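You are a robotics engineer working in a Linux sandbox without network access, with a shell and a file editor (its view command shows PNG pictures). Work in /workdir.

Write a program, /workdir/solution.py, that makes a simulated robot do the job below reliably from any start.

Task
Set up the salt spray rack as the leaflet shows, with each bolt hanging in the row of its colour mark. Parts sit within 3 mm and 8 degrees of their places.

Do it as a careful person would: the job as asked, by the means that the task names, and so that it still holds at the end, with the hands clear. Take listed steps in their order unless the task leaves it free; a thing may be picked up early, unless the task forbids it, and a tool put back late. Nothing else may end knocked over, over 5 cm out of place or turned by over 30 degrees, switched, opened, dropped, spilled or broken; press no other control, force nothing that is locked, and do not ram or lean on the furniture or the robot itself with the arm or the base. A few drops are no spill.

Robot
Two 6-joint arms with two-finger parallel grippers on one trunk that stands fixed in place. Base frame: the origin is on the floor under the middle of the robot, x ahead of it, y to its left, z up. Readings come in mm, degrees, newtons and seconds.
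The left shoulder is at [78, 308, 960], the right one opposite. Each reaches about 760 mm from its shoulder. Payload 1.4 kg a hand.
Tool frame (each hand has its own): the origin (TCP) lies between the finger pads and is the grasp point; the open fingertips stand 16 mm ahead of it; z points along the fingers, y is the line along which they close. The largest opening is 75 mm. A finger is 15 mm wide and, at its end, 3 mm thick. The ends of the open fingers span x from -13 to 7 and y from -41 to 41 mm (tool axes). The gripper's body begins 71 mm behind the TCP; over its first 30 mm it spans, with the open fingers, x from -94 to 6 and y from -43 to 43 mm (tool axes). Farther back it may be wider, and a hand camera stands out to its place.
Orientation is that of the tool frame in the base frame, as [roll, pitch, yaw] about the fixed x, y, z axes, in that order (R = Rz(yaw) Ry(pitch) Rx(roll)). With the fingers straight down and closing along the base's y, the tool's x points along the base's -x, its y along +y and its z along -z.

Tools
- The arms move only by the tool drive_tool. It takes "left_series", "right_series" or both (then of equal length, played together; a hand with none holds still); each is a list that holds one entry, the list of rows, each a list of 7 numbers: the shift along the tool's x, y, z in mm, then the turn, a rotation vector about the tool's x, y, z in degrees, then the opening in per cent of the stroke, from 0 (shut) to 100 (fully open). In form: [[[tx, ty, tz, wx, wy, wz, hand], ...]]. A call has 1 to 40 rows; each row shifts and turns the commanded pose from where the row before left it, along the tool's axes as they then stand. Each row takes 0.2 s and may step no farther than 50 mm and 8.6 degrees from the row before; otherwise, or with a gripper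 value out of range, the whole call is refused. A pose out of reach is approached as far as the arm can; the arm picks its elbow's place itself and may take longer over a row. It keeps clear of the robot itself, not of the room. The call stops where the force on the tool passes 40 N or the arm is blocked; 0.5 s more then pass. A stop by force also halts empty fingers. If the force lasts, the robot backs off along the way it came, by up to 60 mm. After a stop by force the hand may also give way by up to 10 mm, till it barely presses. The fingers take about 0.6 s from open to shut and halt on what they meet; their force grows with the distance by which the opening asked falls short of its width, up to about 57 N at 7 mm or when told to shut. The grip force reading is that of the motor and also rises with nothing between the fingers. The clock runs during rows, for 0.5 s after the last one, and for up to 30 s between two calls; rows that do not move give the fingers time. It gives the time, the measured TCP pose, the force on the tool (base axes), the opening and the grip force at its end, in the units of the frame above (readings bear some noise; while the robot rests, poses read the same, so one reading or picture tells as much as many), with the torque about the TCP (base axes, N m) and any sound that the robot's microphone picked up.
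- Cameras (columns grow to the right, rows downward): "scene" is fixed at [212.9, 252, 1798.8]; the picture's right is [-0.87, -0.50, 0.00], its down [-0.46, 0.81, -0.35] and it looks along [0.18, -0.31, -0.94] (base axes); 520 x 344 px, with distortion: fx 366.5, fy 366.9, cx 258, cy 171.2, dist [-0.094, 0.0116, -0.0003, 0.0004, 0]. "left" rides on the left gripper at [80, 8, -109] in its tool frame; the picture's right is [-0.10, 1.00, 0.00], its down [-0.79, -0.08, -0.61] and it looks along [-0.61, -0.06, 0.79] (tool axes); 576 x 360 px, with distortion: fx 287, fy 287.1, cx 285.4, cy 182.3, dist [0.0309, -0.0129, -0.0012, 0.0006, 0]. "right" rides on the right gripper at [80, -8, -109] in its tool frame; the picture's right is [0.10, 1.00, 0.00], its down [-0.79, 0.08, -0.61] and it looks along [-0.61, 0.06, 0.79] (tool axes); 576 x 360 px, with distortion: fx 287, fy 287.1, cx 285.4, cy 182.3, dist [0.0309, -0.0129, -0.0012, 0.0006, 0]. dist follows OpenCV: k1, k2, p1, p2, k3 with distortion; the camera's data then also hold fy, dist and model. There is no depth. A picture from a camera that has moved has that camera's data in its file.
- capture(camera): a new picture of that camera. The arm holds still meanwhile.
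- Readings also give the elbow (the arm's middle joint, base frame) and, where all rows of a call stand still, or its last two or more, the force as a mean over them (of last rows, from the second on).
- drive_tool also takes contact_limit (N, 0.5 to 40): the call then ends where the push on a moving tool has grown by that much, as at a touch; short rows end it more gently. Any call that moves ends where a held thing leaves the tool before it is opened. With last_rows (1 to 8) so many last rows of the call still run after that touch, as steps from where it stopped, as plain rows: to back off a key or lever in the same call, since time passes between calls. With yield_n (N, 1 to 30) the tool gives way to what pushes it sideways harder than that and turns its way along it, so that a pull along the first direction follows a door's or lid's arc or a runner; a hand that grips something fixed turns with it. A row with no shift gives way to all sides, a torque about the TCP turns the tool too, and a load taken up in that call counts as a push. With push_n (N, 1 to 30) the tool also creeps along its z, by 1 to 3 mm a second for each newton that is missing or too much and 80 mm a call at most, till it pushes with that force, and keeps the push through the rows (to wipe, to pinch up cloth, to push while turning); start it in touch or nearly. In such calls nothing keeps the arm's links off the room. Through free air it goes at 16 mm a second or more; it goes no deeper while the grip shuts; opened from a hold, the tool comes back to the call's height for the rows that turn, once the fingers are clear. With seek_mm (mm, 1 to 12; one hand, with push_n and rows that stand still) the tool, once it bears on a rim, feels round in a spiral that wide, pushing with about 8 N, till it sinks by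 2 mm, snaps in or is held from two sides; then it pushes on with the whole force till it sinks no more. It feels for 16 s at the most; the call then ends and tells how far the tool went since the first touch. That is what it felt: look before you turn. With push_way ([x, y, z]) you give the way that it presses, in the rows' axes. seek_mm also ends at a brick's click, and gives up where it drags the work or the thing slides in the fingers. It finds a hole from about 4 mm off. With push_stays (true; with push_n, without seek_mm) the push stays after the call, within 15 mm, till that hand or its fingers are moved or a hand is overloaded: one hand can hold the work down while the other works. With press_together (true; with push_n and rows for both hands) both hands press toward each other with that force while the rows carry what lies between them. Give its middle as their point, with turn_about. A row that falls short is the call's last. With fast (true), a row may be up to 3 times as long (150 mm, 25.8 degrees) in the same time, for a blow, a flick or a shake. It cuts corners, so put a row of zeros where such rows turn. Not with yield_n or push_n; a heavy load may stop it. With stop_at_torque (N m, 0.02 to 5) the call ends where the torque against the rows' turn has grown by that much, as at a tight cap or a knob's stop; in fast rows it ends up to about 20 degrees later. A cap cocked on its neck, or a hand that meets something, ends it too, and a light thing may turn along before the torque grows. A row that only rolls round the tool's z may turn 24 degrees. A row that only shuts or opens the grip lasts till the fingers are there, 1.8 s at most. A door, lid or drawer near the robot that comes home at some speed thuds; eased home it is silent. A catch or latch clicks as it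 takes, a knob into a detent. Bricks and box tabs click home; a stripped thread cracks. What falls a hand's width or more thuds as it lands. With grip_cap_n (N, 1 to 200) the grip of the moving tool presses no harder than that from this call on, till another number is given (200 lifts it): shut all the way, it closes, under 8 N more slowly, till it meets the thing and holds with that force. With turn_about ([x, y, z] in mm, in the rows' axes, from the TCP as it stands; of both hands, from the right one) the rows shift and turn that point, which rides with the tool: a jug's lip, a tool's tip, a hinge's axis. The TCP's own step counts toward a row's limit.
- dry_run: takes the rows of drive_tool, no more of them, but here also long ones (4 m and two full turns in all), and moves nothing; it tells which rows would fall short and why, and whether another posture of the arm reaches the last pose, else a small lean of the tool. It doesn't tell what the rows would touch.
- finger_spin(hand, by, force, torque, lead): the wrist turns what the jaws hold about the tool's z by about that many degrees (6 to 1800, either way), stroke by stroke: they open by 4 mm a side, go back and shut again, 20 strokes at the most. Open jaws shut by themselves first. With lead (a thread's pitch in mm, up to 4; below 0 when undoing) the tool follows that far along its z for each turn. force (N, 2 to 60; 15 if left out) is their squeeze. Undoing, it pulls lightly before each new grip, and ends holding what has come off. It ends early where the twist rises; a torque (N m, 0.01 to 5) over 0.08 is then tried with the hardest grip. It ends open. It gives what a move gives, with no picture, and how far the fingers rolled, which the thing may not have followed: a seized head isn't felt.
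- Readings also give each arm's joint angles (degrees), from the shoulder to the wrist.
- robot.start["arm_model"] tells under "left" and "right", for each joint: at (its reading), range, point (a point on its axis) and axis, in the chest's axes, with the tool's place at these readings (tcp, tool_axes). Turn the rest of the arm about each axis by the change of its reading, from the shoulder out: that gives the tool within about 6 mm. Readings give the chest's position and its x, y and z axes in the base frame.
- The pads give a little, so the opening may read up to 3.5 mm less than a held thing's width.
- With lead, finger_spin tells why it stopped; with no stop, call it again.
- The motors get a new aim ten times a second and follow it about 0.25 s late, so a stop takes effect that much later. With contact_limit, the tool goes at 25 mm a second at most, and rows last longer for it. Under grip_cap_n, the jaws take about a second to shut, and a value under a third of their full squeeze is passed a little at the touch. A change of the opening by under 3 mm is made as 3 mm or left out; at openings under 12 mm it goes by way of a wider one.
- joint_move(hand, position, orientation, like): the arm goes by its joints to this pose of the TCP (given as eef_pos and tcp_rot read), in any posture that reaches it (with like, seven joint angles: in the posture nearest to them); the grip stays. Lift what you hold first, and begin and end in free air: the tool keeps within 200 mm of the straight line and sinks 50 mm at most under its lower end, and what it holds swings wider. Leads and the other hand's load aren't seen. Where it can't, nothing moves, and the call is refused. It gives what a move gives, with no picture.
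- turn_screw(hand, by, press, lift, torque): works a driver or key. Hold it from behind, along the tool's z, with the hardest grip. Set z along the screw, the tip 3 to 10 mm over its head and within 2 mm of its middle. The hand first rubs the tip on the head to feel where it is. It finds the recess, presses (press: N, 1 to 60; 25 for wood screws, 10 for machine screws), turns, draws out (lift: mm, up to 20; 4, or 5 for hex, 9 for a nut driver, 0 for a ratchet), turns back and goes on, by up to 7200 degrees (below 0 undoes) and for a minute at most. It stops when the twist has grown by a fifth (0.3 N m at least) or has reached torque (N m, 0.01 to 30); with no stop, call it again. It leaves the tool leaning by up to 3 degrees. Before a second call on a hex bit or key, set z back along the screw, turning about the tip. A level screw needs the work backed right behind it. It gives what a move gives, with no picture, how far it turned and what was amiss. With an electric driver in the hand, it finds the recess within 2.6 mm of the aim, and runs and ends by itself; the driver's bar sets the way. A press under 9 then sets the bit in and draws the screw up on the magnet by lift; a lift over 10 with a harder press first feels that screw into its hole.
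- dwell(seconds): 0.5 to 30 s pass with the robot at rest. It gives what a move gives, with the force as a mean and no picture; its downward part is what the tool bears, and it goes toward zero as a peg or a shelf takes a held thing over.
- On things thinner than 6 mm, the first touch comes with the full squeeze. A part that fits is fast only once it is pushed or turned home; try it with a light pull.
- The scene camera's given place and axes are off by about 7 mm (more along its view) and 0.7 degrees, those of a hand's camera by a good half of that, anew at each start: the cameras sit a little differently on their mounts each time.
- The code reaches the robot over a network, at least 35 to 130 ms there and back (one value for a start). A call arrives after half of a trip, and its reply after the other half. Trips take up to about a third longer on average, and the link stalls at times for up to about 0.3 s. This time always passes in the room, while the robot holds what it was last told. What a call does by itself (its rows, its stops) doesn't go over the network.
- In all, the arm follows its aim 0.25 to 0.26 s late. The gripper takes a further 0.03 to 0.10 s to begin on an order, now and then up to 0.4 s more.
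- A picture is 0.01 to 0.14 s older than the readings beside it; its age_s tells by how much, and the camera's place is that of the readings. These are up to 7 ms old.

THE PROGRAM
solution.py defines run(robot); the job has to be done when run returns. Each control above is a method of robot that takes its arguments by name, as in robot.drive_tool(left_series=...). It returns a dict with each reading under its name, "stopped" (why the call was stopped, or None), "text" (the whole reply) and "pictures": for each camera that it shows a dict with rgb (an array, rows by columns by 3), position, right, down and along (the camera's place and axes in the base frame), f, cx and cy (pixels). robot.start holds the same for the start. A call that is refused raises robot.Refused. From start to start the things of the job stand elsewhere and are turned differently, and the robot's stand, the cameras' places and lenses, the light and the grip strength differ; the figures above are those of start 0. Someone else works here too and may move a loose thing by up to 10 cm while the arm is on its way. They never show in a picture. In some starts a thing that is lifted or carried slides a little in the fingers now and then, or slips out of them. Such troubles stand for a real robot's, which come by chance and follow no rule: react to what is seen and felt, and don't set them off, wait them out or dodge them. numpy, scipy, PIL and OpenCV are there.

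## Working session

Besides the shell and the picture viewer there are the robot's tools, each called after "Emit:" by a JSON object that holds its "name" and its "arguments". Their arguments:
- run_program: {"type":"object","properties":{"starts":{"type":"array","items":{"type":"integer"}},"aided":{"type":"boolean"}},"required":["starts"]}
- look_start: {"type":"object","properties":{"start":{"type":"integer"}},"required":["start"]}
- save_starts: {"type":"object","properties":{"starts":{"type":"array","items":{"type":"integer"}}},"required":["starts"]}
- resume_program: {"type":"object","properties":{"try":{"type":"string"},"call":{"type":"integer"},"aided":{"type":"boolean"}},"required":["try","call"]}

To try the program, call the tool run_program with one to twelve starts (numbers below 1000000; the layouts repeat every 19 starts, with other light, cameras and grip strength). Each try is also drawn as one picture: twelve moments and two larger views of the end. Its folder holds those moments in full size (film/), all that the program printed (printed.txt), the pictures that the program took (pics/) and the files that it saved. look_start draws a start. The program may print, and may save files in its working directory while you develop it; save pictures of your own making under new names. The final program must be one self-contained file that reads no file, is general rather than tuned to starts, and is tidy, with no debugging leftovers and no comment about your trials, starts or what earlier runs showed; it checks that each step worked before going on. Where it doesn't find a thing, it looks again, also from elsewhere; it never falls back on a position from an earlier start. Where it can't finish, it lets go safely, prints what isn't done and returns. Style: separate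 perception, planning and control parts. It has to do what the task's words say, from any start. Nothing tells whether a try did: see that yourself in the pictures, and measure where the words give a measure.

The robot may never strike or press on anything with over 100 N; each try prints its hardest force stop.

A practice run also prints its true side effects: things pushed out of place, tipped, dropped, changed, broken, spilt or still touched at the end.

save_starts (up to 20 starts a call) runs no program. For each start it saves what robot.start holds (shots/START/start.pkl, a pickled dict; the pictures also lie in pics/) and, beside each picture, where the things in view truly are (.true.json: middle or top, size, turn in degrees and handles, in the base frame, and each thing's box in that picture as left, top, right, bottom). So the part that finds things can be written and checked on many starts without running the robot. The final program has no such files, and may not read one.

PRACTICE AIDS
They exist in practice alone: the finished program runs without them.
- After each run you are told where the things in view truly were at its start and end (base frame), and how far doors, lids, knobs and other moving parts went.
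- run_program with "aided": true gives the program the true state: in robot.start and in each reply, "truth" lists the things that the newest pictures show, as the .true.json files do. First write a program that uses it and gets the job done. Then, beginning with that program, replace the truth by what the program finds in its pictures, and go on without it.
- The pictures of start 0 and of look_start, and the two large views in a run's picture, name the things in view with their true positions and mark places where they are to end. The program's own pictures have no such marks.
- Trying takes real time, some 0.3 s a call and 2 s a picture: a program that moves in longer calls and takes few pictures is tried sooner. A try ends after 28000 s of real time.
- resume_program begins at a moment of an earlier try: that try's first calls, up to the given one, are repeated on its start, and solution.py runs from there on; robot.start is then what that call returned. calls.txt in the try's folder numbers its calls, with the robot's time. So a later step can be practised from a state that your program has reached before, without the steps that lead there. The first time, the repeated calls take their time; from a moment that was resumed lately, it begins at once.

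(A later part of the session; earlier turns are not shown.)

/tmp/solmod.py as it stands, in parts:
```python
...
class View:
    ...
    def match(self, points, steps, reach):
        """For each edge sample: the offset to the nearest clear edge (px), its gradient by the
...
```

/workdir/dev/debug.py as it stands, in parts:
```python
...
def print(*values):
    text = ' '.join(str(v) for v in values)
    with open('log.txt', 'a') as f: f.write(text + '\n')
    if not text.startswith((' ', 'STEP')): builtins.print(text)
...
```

```bash
cd /workdir && cat src/h_worker.py
```

```text
# ======================================================================================
# Control: one hand at work
# ======================================================================================

RESTING = information((1, 1, .25), (1, 1, 2))
SETTLED = information(.45, .7)
STEADY = information(.12, .2)


class Worker:
    """An arm with its camera: looks, takes and sets down.

    held: the part in the hand, posed in the tool frame; origin: the site from which it was taken;
    width: the opening at which it was gripped; traced: how well it last showed in that pose;
    astride: whether the fingers have gone down to a part and not drawn back from it yet."""

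    def __init__(self, robot, name, world):
        self.robot, self.world = robot, world
        self.arm = Arm(robot, name)
        self.tracker = self.arm.tracker
        self.camera = HandCamera(self.tracker)
        self.held = self.origin = None
        self.width = self.traced = 0.
        self.astride = False
        self.rng = np.random.default_rng(1)

    def picture(self):
        reply = self.robot.capture(camera=self.arm.name)
        self.truth = reply.get('truth')  # DEBUG
        return reply['pictures'][self.arm.name]

    def carried(self):
        """The held part as a body in the room, in a list."""
        return [Part(self.held.kind, self.arm.pose @ self.held.pose, self.held.finish)] if self.held else []

    def calibrate(self):
        shots = []
        for opening in (FULL_OPENING, 40, 0):
            self.arm.grip(opening)
            shots.append((self.picture(), self.arm.opening))
        self.camera.calibrate(shots, self.arm.reading)

    def look(self):
        """A view with its true pose; view.placed tells whether landmarks were seen in it."""
        before = self.arm.pose  # DEBUG
        landmarks = self.world.landmarks()
        view, view.placed = self.camera.locate(self.picture(), self.arm.opening, landmarks,
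                                               self.world.others(*landmarks) + self.carried())
        self.world.platform.pose = self.tracker.ends()[0]
        note('look', self, view, round(view.fit.share, 2), round(view.fit.visible), before.twist_to(self.arm.pose))  # DEBUG
        return view

    def go(self, joints, opening=None):
        """Travels to joint readings by a clear route."""
        if self.arm.kinematics.slack(joints) < 0:
            raise Trouble('a place is out of reach')
        opening = self.arm.order if opening is None else opening
        widest = max(self.arm.opening, opening)
        load = self.held.pose(self.held.kind.skin[::4]) if self.held else None
        relief = self.world.relief()
        route = plan_route(relief, self.tracker, self.arm.joints, joints, widest, load)
        if route is None and self.arm.pose.p[2] < CEILING + 30:
            self.arm.slide([self.arm.pose.shifted(40 * UP)])
            route = plan_route(relief, self.tracker, self.arm.joints, joints, widest, load)
        if route is None:
            raise Trouble('there is no clear route')
        self.arm.travel(route, opening)

    def arrive(self, pose, opening):
        """Travels to a pose and gives a view from there; goes on and looks again while that shows the hand off it."""
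        self.go(self.tracker.readings(pose), opening)
        view = self.look()
        for _ in range(2):
            print('    arrive', self.arm.pose.twist_to(pose))  # DEBUG
            if norm(self.arm.pose.p - pose.p) > 6:
                self.arm.slide([pose], 6)
                view = self.look()
            else: break  # DEBUG
        return view

    def park(self):
        """Takes the hand up and out to its side, clear of the work and of the other arm, facing the rack."""
        joints = self.arm.kinematics.inverse(Pose(tool_turn(-35 * self.arm.side), (250, 470 * self.arm.side, 1010)))
        if abs(self.arm.joints - joints).max() > 5:
            self.go(joints)

    def survey(self, targets, limit, near=330.):
        """Views of the targets from several sides; the fingers are shut for them, but only once they are aloft."""
        views = []
        for joints in plan_views(self.world, self.tracker, self.camera.sample, targets, limit, self.rng, near):
            try:
                self.go(joints)
            except Trouble:
                continue
            if self.arm.order:
                self.arm.grip(0)
            views.append(self.look())
        return [view for view in views if view.placed]

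    def has_dropped(self):
        return self.arm.opening < self.width - 5.5

    def inspect(self, views, belief, rests_at=None):
        """Finds how the held part sits in the fingers, and tells whether it has slid.

        rests_at is the height of the part's middle where something is felt to bear it."""
        if self.has_dropped():
            raise Trouble(f'the {self.held.kind.name} has slipped out')
        self.held.pose = rolled(self.held, self.arm.opening)
        if rests_at is not None:
            part = self.carried()[0]
            rise = np.clip(.7 * (rests_at - part.middle[2]), -2, 2)
            self.held.pose = self.arm.pose.inv() @ part.pose.shifted(rise * UP)
        self.held.pose, self.traced, slid = fit_held(self.held, views, self.camera.mount, belief,
                                                     self.world.fixtures + self.world.others(), self.traced)
        check_held(self)  # DEBUG
        return slid

    def inspect_aloft(self, lift):
        """Lifts the held part and finds its pose anew, from two places at which different things lie behind it."""
        arm = self.arm
        arm.slide([arm.pose.shifted(lift * UP)], 8)
        views = [self.look()]
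        aside = arm.pose.shifted(30 * (UP + unit((arm.kinematics.foot - arm.pose.p) * [1, 1, 0])))
        if arm.reaches(aside):
            self.go(self.tracker.readings(aside))
            views.append(self.look())
        self.traced = 1.
        print('    aloft')  # DEBUG
        self.inspect(views, SETTLED)

    def pick(self, hop):
        """Takes a part and lifts it clear."""
        world, arm, part = self.world, self.arm, hop.part
        relief, planned = world.relief(part), part.pose @ hop.take
        opening = roomy_opening(relief, planned, hop.opening, arm.side)
        view = self.arrive(planned.shifted(-STAND_OFF * planned.axis), opening)
        if not world.refit(part, [view]) and not part.studied:
            world.lose(part)
            raise Trouble(f'the {part.kind.name} is not where it was')
        if (norm(planned.twist_to(part.pose @ hop.take).reshape(2, 3)) > (5, 10)).any():
            raise Trouble(f'the {part.kind.name} has moved')
        self.astride = True
        try:
            self.grasp(part.pose @ hop.take, hop.width, part.kind.force)
        except Trouble:
            world.lose(part)
            arm.grip(opening)
            raise
        world.parts.remove(part)
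        self.held = Part(part.kind, squeezed(part.kind, arm.pose.inv() @ part.pose, hop.hold, arm.opening), part.finish)
        self.width, self.traced = arm.opening, 0.
        self.origin = Site(FLOOR, part.pose, max(way_out(relief, part) - 16, 0))
        self.inspect([self.look()], RESTING, part.middle[2])
        arm.reach(arm.pose.shifted((self.origin.depth + 18) * UP), 8, 6)

    def grasp(self, tool, width, force):
        """Comes along the open fingers to the tool's pose and shuts them on something that wide."""
        arm, lead = self.arm, np.zeros(3)
        arm.slide([tool.shifted(-22 * tool.axis)], 6)
        for attempt in range(6):
            arm.slide([tool.shifted(lead - 14 * tool.axis), tool.shifted(lead)], 4, free=False)
            miss = tool.p - arm.pose.p
            print('    at grip', miss @ tool.R, turn_of(tool.R.T @ arm.pose.R))  # DEBUG
            if (abs(miss @ tool.R) < vec(2.4, 2.4, 2) + .4 * attempt).all():
                arm.grip(0, force)
                print('    gripped', arm.opening, arm.reply[arm.name + '_finger_force'])  # DEBUG
                if width - 6 < arm.opening < width + 4:
                    return
                break
            lead += np.clip(.7 * miss, -4, 4)
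        raise Trouble('the fingers missed the part')

    def let_go(self, part):
        """Opens the fingers and leaves the held part to the world, as this body."""
        arm = self.arm
        opening = (self.width if self.has_dropped() else arm.opening) + RELEASE_PLAY + 2
        arm.grip(roomy_opening(self.world.relief(), arm.pose, opening, arm.side))
        self.held = None
        self.world.parts.append(part)

    def withdraw(self):
        """Draws the open fingers back along themselves, or else upward, as far as the arm can do that."""
        if self.astride:
            self.astride, pose = False, self.arm.pose
            goals = (pose.shifted(share * STAND_OFF * way) for share in (1, .6, .3) for way in (-pose.axis, UP))
            self.arm.slide([next(filter(self.arm.reaches, goals), pose)], 8)

    def put(self, site):
        """Sets the held part down at a site, lets go and draws back.
        Where it has slid on the way or does not go in, it is lifted, looked at and brought again."""
        self.inspect([self.look()], SETTLED)
        for again in range(4):
            seat, view = self.hover(site)
            slid = not again and self.inspect([view], STEADY)
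            if not slid and self.insert(seat, site, again):
                return self.release(site)
            self.inspect_aloft(site.depth + 24 - self.height_over(seat))
        self.world.hints.append((seat(self.held.kind.middle), WIDE))
        raise Trouble(f'the {self.held.kind.name} does not go into its place')

    def hover(self, site):
        """Brings the held part to just above a site; gives the seat's pose as it shows from there, and that view."""
        world, arm = self.world, self.arm
        cost, spin = plan_put(world.relief(), self.tracker, self.held, arm.opening, site)
        if cost >= CROWDED:
            raise Trouble(f'the hand does not fit where the {self.held.kind.name} is to go')
        above = (site.pose @ spin).shifted((site.depth + 24) * UP) @ self.held.pose.inv()
        self.go(self.tracker.readings(above))
        arm.slide([above.shifted(-14 * UP)], 4)
        view, carrier = self.look(), Body(site.carrier.shape, site.carrier.pose)
        if site.depth and site.carrier is not FLOOR:
            shows = world.refit(carrier, [view], (1, 1, .3), (.05, .05, .3), self.carried(), sight=25)
            if shows is False and site.carrier in world.parts:
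                world.lose(site.carrier)
                raise Trouble(f'the {site.carrier.kind.name} is not where it was')
        return carrier.pose @ site.local @ spin, view

    def height_over(self, seat):
        """How far the held part still has to sink to a seat."""
        skin = self.held.kind.skin
        return ((self.arm.pose @ self.held.pose)(skin) - seat(skin))[:, 2].mean()

    def lower(self, aim, seat, start, floor):
        """Lowers the held part over its aim, from a height over the seat toward the floor, a little at a time.
        Gives the height at which it came to rest."""
        heights, height = [start + 9, max(start - 8, floor - 1)], np.inf
        for _ in range(12):
            self.arm.slide([aim.shifted(rise * UP) @ self.held.pose.inv() for rise in heights], 3.5, free=False)
            before, height = height, self.height_over(seat)
            print('    lower', round(heights[-1], 1), seat.twist_to(self.arm.pose @ self.held.pose), self.arm.reply[self.arm.name + '_wrist_force'])  # DEBUG
            if height < floor + 1.5 or before - height < 1.2 and (height - heights[-1] > 10 or height < floor + 4):
                break
            heights = [min(max(height - 13, floor - 1), heights[-1] - 4)]
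        return height

    def insert(self, seat, site, again):
        """Brings the held part down to a seat, or as far as the fingers have room, and tells whether it got there.

        Where it meets the rim of its hole or its pin, it is checked for a slide, lifted, aimed anew and lowered again,
        in circles that are the wider the more often it has been brought again."""
        floor = release_height(self.world.relief(), seat @ self.held.pose.inv(), self.arm.opening, self.arm.side)
        lead, grip = np.zeros(6), self.held.pose
        print('    hover', round(floor, 1), seat.twist_to(self.arm.pose @ self.held.pose))  # DEBUG
        for attempt in range(4 + again if site.depth else 1):
            radius = np.clip(.4 * (attempt - 2 + again), 0, 2.5) * (attempt > 0)
            trial = np.append(circle(radius, 0, 1, phase=137 * (attempt + 5 * again)), np.zeros(3))
            height = self.lower(seat.moved(lead + trial), seat, site.depth, floor)
            if height < floor + max(4, site.depth / 5) + (attempt + again > 2) * site.slide / 2 + 3 * (not site.depth):
                return True
            if 1.5 < abs(height - site.depth) < 13:
                self.inspect([self.look()], RESTING, seat(self.held.kind.middle)[2] + site.depth)
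            else:
                self.inspect([self.look()], STEADY)
            if norm(grip.twist_to(self.held.pose)[3:]) > 8:
                break
            error = seat.twist_to(self.arm.pose @ self.held.pose) - trial
            print('      seen', attempt, error + trial)  # DEBUG
            lead -= np.clip(error * vec(.6, .6, 0, .3, .3, .5), -3, 3)
        return False

    def release(self, site):
        """Lets go, draws back along the fingers and checks that the part stands at the site,
        from several sides unless the first view shows it plainly."""
        world, part = self.world, Part(self.held.kind, site.lands or site.pose, self.held.finish)
        self.let_go(part)
        self.withdraw()
        doubt = (1.5, 1.5, 1) if site.depth else (4, 4, 1), (1.5, 1.5, 6)
        view = self.look()
        plain = view.sees(part.pose.p) and world.refit(part, [view], *doubt, least=.45)
        if not plain and not world.refit(part, [view] + self.survey(part.crown, 3, 200), *doubt):
            world.lose(part)
            raise Trouble(f'the {part.kind.name} does not show where it was set down')
        print('    placed', site.error(part))  # DEBUG
        if part.kind is POST and site.carrier is world.base and (site.error(part) < (2, 3)).all():
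            part.pose, part.snug = site.pose, True

    def recover(self):
        """After trouble: sets down what the hand still holds, or notes where it has left the hand, and draws back."""
        world, arm, tried = self.world, self.arm, []
        while self.held:
            arm.wait()
            part, relief, foot = self.carried()[0], world.relief(), arm.kinematics.foot
            options = drop_places(world, relief, part, foot)
            if len(tried) < 2:
                options += [(5, self.origin)] + stations(world, relief, part, foot)
            options = [(price + plan_put(relief, self.tracker, self.held, arm.opening, site)[0], site)
                       for price, site in options if all(norm(site.pose.p - other.pose.p) > 1 for other in tried)]
            cost, site = min(options, key=lambda option: option[0], default=(CROWDED, None))
            if self.has_dropped() or cost >= CROWDED or len(tried) > 4:
                print('    abandon', self.has_dropped(), cost, len(tried), part.middle)  # DEBUG
                part.pose = part.pose.shifted(-max(relief.gap(part.pose(part.kind.skin)).min(), 0) * UP)
                self.let_go(part)
                world.lose(part)
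                break
            tried.append(site)
            try:
                arm.reach(arm.pose.shifted(way_out(relief, part) * UP), 8, 6)
                self.put(site)
            except SETBACKS as trouble:
                print(f'While setting the {part.kind.name} aside: {trouble}')
        self.withdraw()
```

```bash
cd /workdir && python - <<'E'
import glob,re,collections,numpy as np
res=collections.defaultdict(list)
for f in sorted(glob.glob('runs/0[23][0-9]_start*/log.txt')):
    step=None
    for line in open(f,errors='ignore'):
        if line.startswith('STEP'):
            step=line.split('(')[0][5:].strip()
        m=re.match(r'\s+placed \[\s*([-\d.]+)\s+([-\d.]+)',line)
        if m and step: res[step.split()[-1]].append((float(m[1]),float(m[2]),f.split('/')[1]))
for k,v in res.items():
    a=np.array([x[:2] for x in v]); a=a[(a[:,0]<4)&(a[:,1]<10)]
    print(k,len(a),'pos pct',np.percentile(a[:,0],[50,75,90,95,99]).round(1),'>2.1:',(a[:,0]>2.1).mean().round(3),'>2.7',(a[:,0]>2.7).mean().round(3),'turn',np.percentile(a[:,1],[50,90,95,99]).round(1))
E
grep -n "def error" -A14 src/*.py
```

```text
nut 129 pos pct [0.6 1.  1.5 1.6 1.9] >2.1: 0.008 >2.7 0.0 turn [0.9 1.9 2.2 2.8]
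post 254 pos pct [0.6 0.8 1.2 1.5 2. ] >2.1: 0.008 >2.7 0.0 turn [0.4 1.  1.2 1.4]
deck 60 pos pct [0.3 0.3 0.6 0.8 0.8] >2.1: 0.0 >2.7 0.0 turn [0.3 0.5 0.6 1. ]
bolt 367 pos pct [0.7 0.9 1.3 1.8 2.8] >2.1: 0.038 >2.7 0.014 turn [1.4 2.7 3.3 5.1]
tube 57 pos pct [0.7 0.9 1.2 1.9 2.7] >2.1: 0.035 >2.7 0.018 turn [0.4 0.7 0.9 1. ]
funnel 54 pos pct [0.9 1.3 1.6 1.9 3.4] >2.1: 0.056 >2.7 0.037 turn [0.4 1.  1.2 1.8]
src/e_scene.py:24:    def error(self, part):
src/e_scene.py-25-        """How far the part is from sitting here, in mm and in degrees."""
src/e_scene.py-26-        poses = part.pose @ part.kind.alike
src/e_scene.py-27-        turns = norm(turn_of(poses.R @ self.pose.R.T)) if part.kind.period else angle(poses.axis, self.pose.axis)
src/e_scene.py-28-        return vec(norm(part.middle - self.pose(part.kind.middle)), turns.min())
src/e_scene.py-29-
src/e_scene.py-30-    def is_blocked(self, kind, body):
src/e_scene.py-31-        """Whether a body lies in, over or under the place that a part of this kind takes up here."""
src/e_scene.py-32-        return Relief([body]).gap(self.pose(kind.skin) * [1, 1, 0]).min() < 0
src/e_scene.py-33-
src/e_scene.py-34-
src/e_scene.py-35-class World:
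src/e_scene.py-36-    """The fixtures and all parts that are not in a hand.
src/e_scene.py-37-
src/e_scene.py-38-    lost: parts that did not show where they were thought to be; hints: places to search first, and how widely;
```

```bash
cd /workdir && python - <<'E'
import glob,cv2,numpy as np,json
fs=sorted(glob.glob('runs/036_start226/pics/*.png'))
print(len(fs))
sel=fs[18:42]
ims=[]
for f in sel:
    i=cv2.resize(cv2.imread(f),(384,240)); cv2.putText(i,f.split('/')[-1],(4,14),0,.5,(0,0,255),1); ims.append(i)
cv2.imwrite('v/a.png',np.vstack([np.hstack(ims[i:i+4]) for i in range(0,24,4)]))
E
```

```text
105
```

View /workdir/v/a.png

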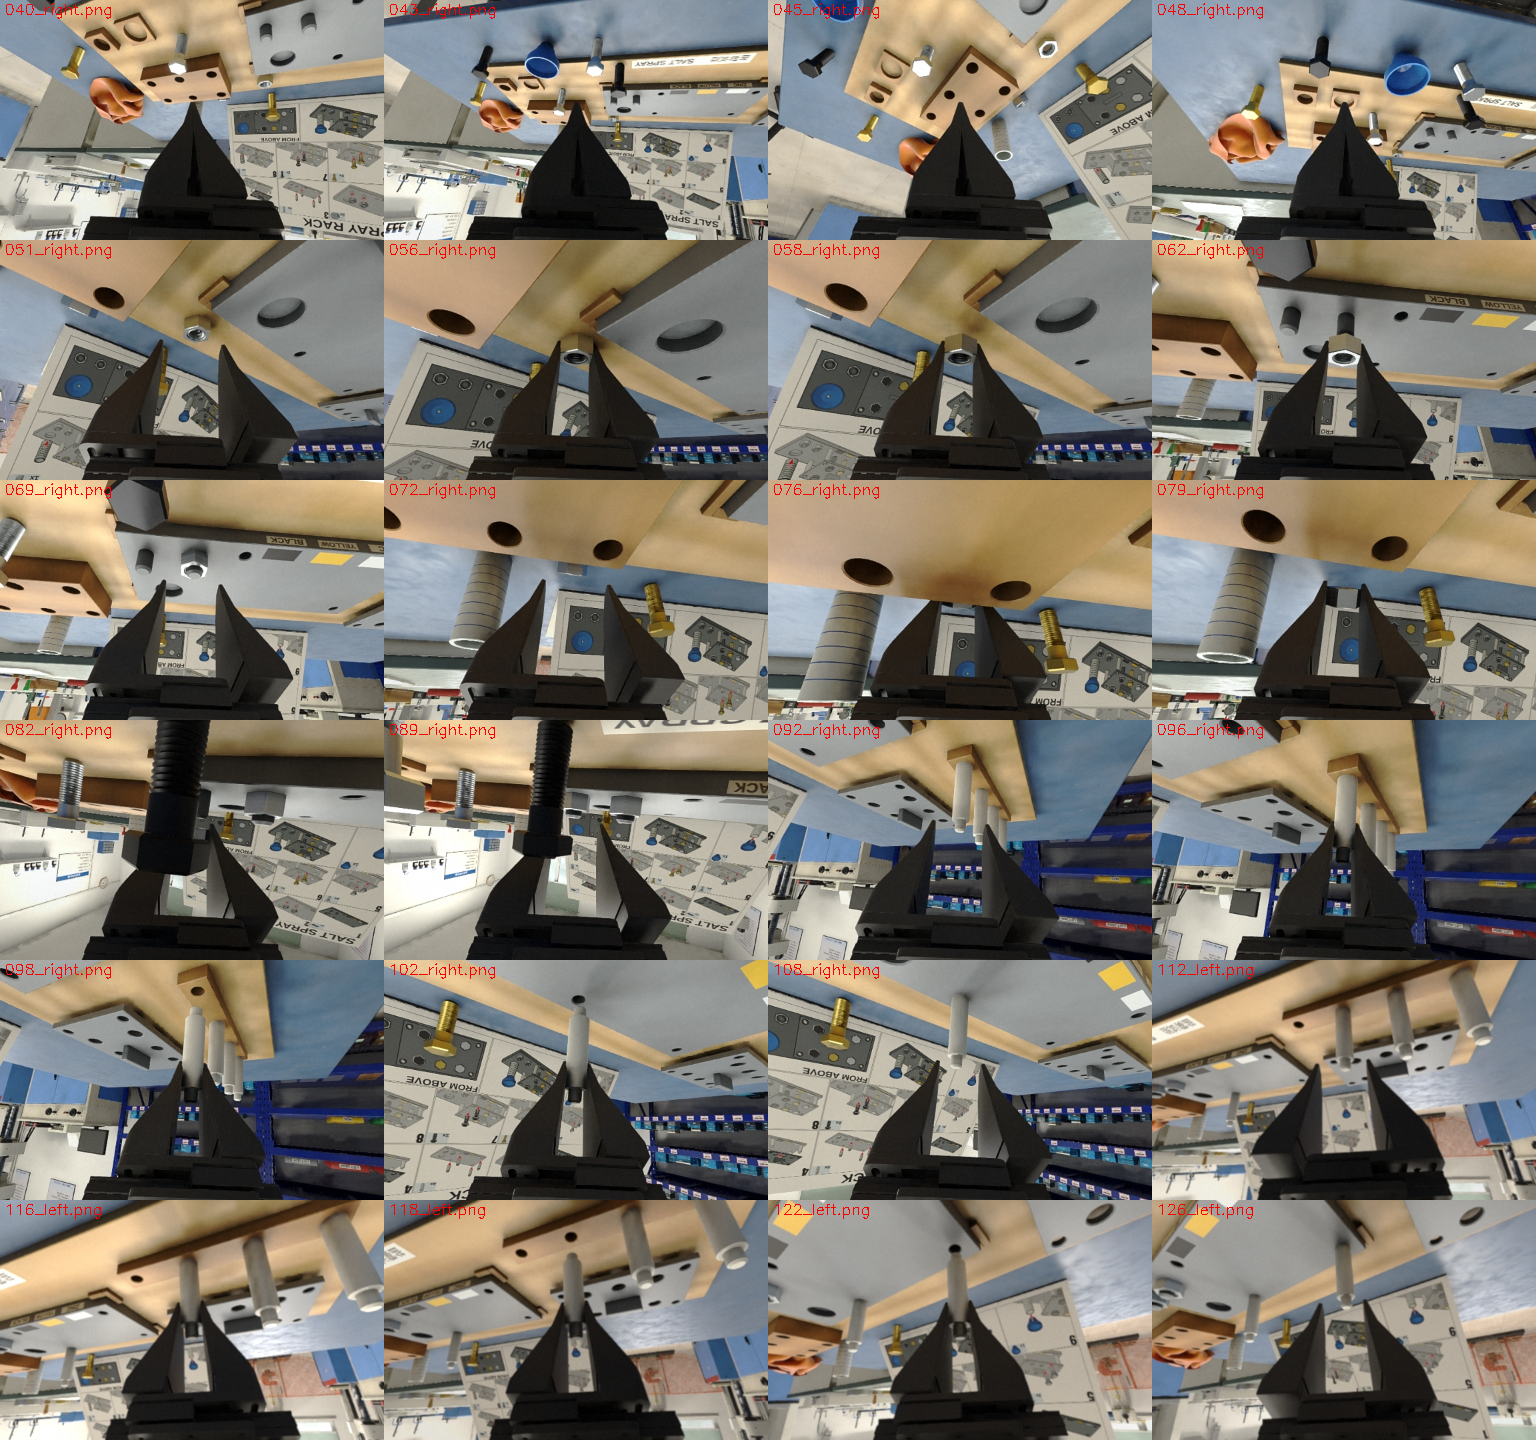

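```bash
cd /workdir && python - <<'E'
import glob,cv2,numpy as np,json
fs=sorted(glob.glob('runs/035_start219/pics/*.png'))
sel=fs[21:69]
ims=[]
for f in sel:
    i=cv2.resize(cv2.imread(f),(288,180),interpolation=cv2.INTER_AREA); cv2.putText(i,f.split('/')[-1],(4,14),0,.5,(0,0,255),1); ims.append(i)
cv2.imwrite('v/a.png',np.vstack([np.hstack(ims[i:i+6]) for i in range(0,48,6)]))
E
for r in runs/03[56]_start2*; do echo $r $(grep -c -i "left the tool" $r/calls.txt) $(grep -c -i "thud" $r/calls.txt); done; head -5 runs/035_start222/calls.txt; cmp solution.py runs/036_start230/solution.py && echo "solution.py is the tested one"
```

```text
runs/035_start219 0 0
runs/035_start220 0 0
runs/035_start221 0 0
runs/035_start222 0 0
runs/035_start223 0 0
runs/035_start224 0 0
runs/036_start225 0 0
runs/036_start226 0 0
runs/036_start227 0 0
runs/036_start228 0 0
runs/036_start229 0 0
runs/036_start230 0 0
1 0.1 s capture
2 4.2 s drive_tool
3 5.2 s drive_tool
4 5.4 s capture
5 6.6 s drive_tool
solution.py is the tested one
```

View /workdir/v/a.png

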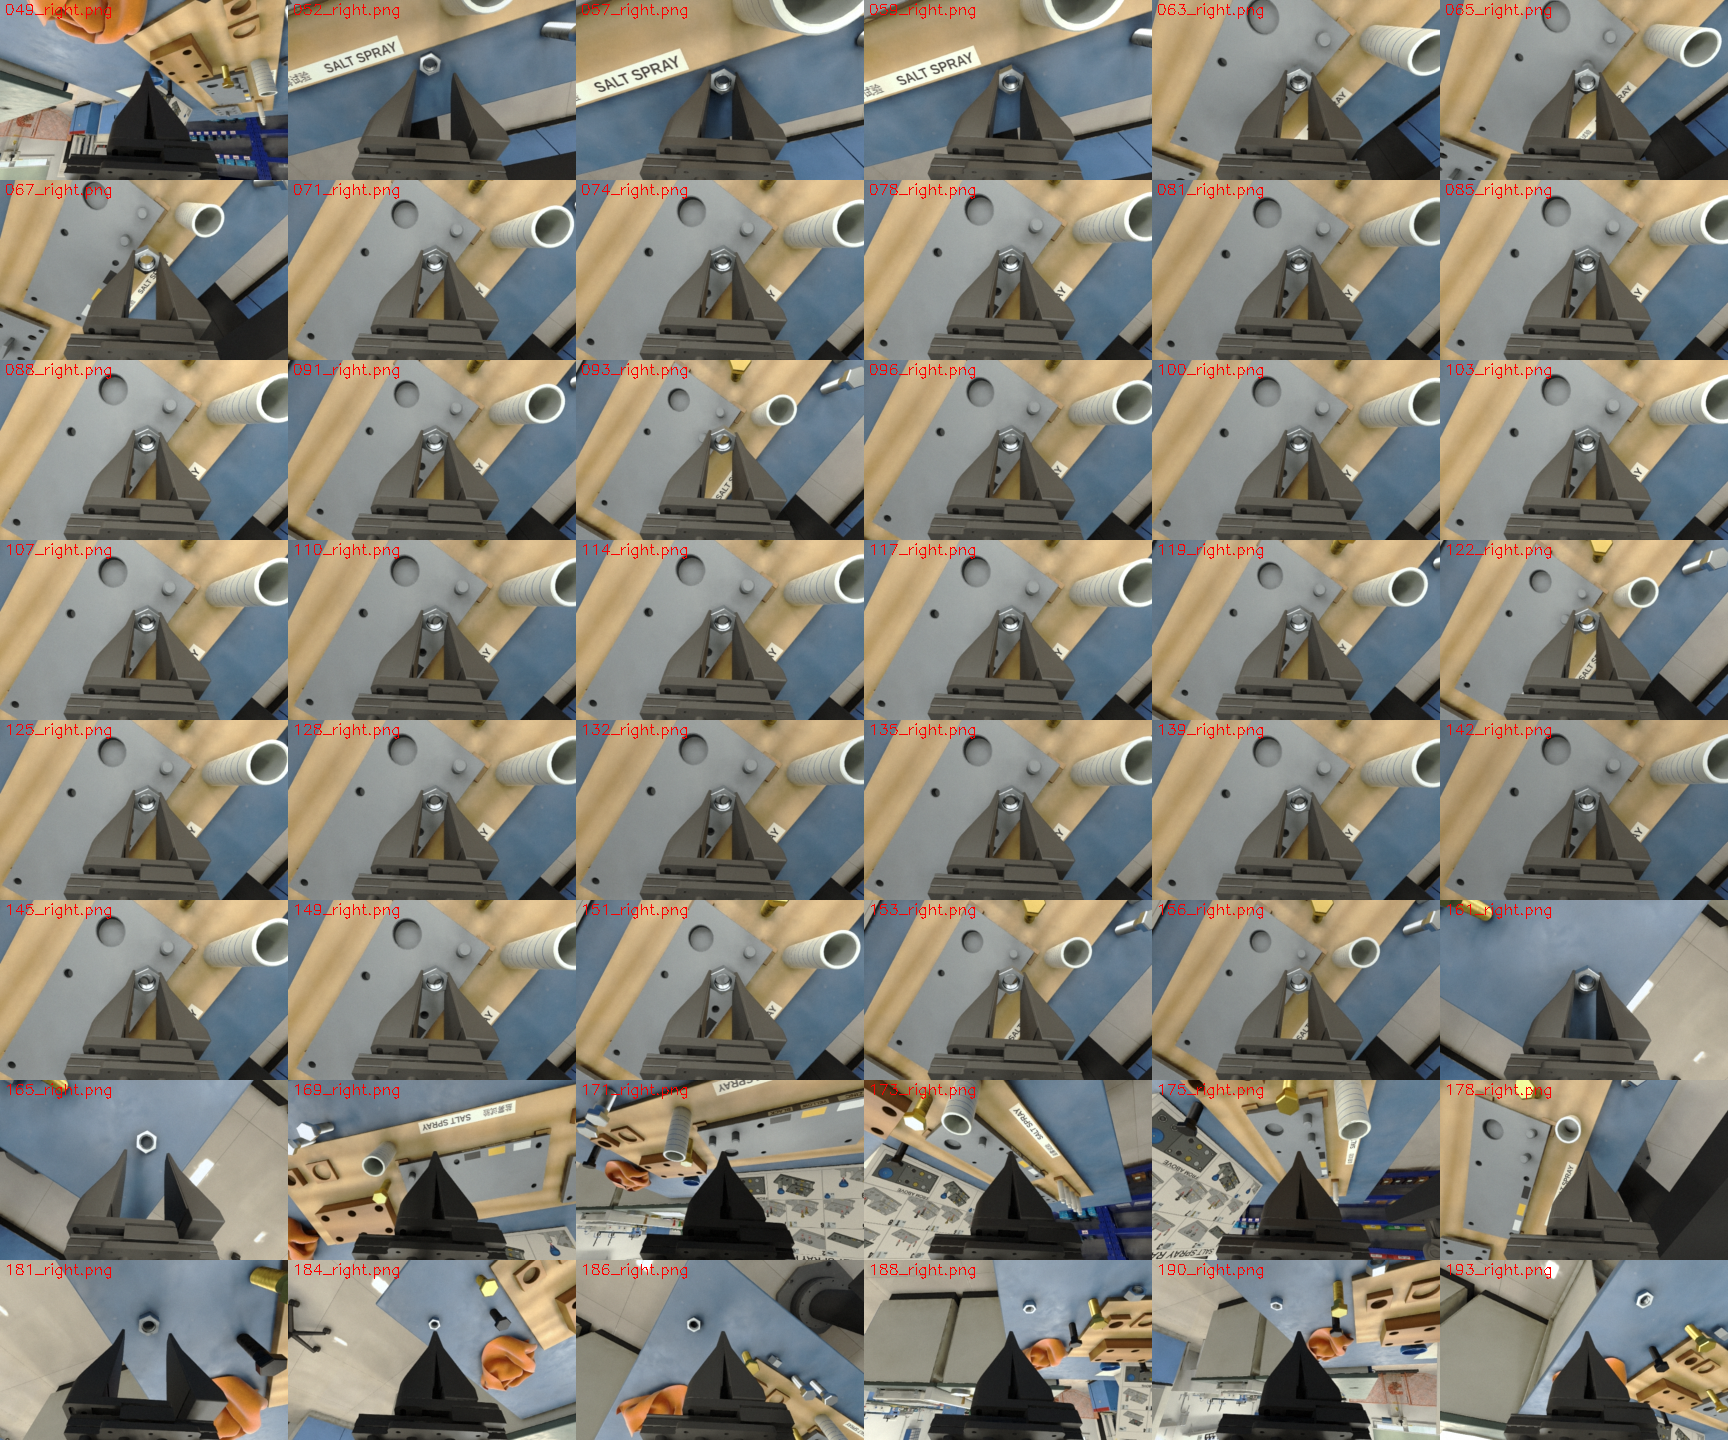

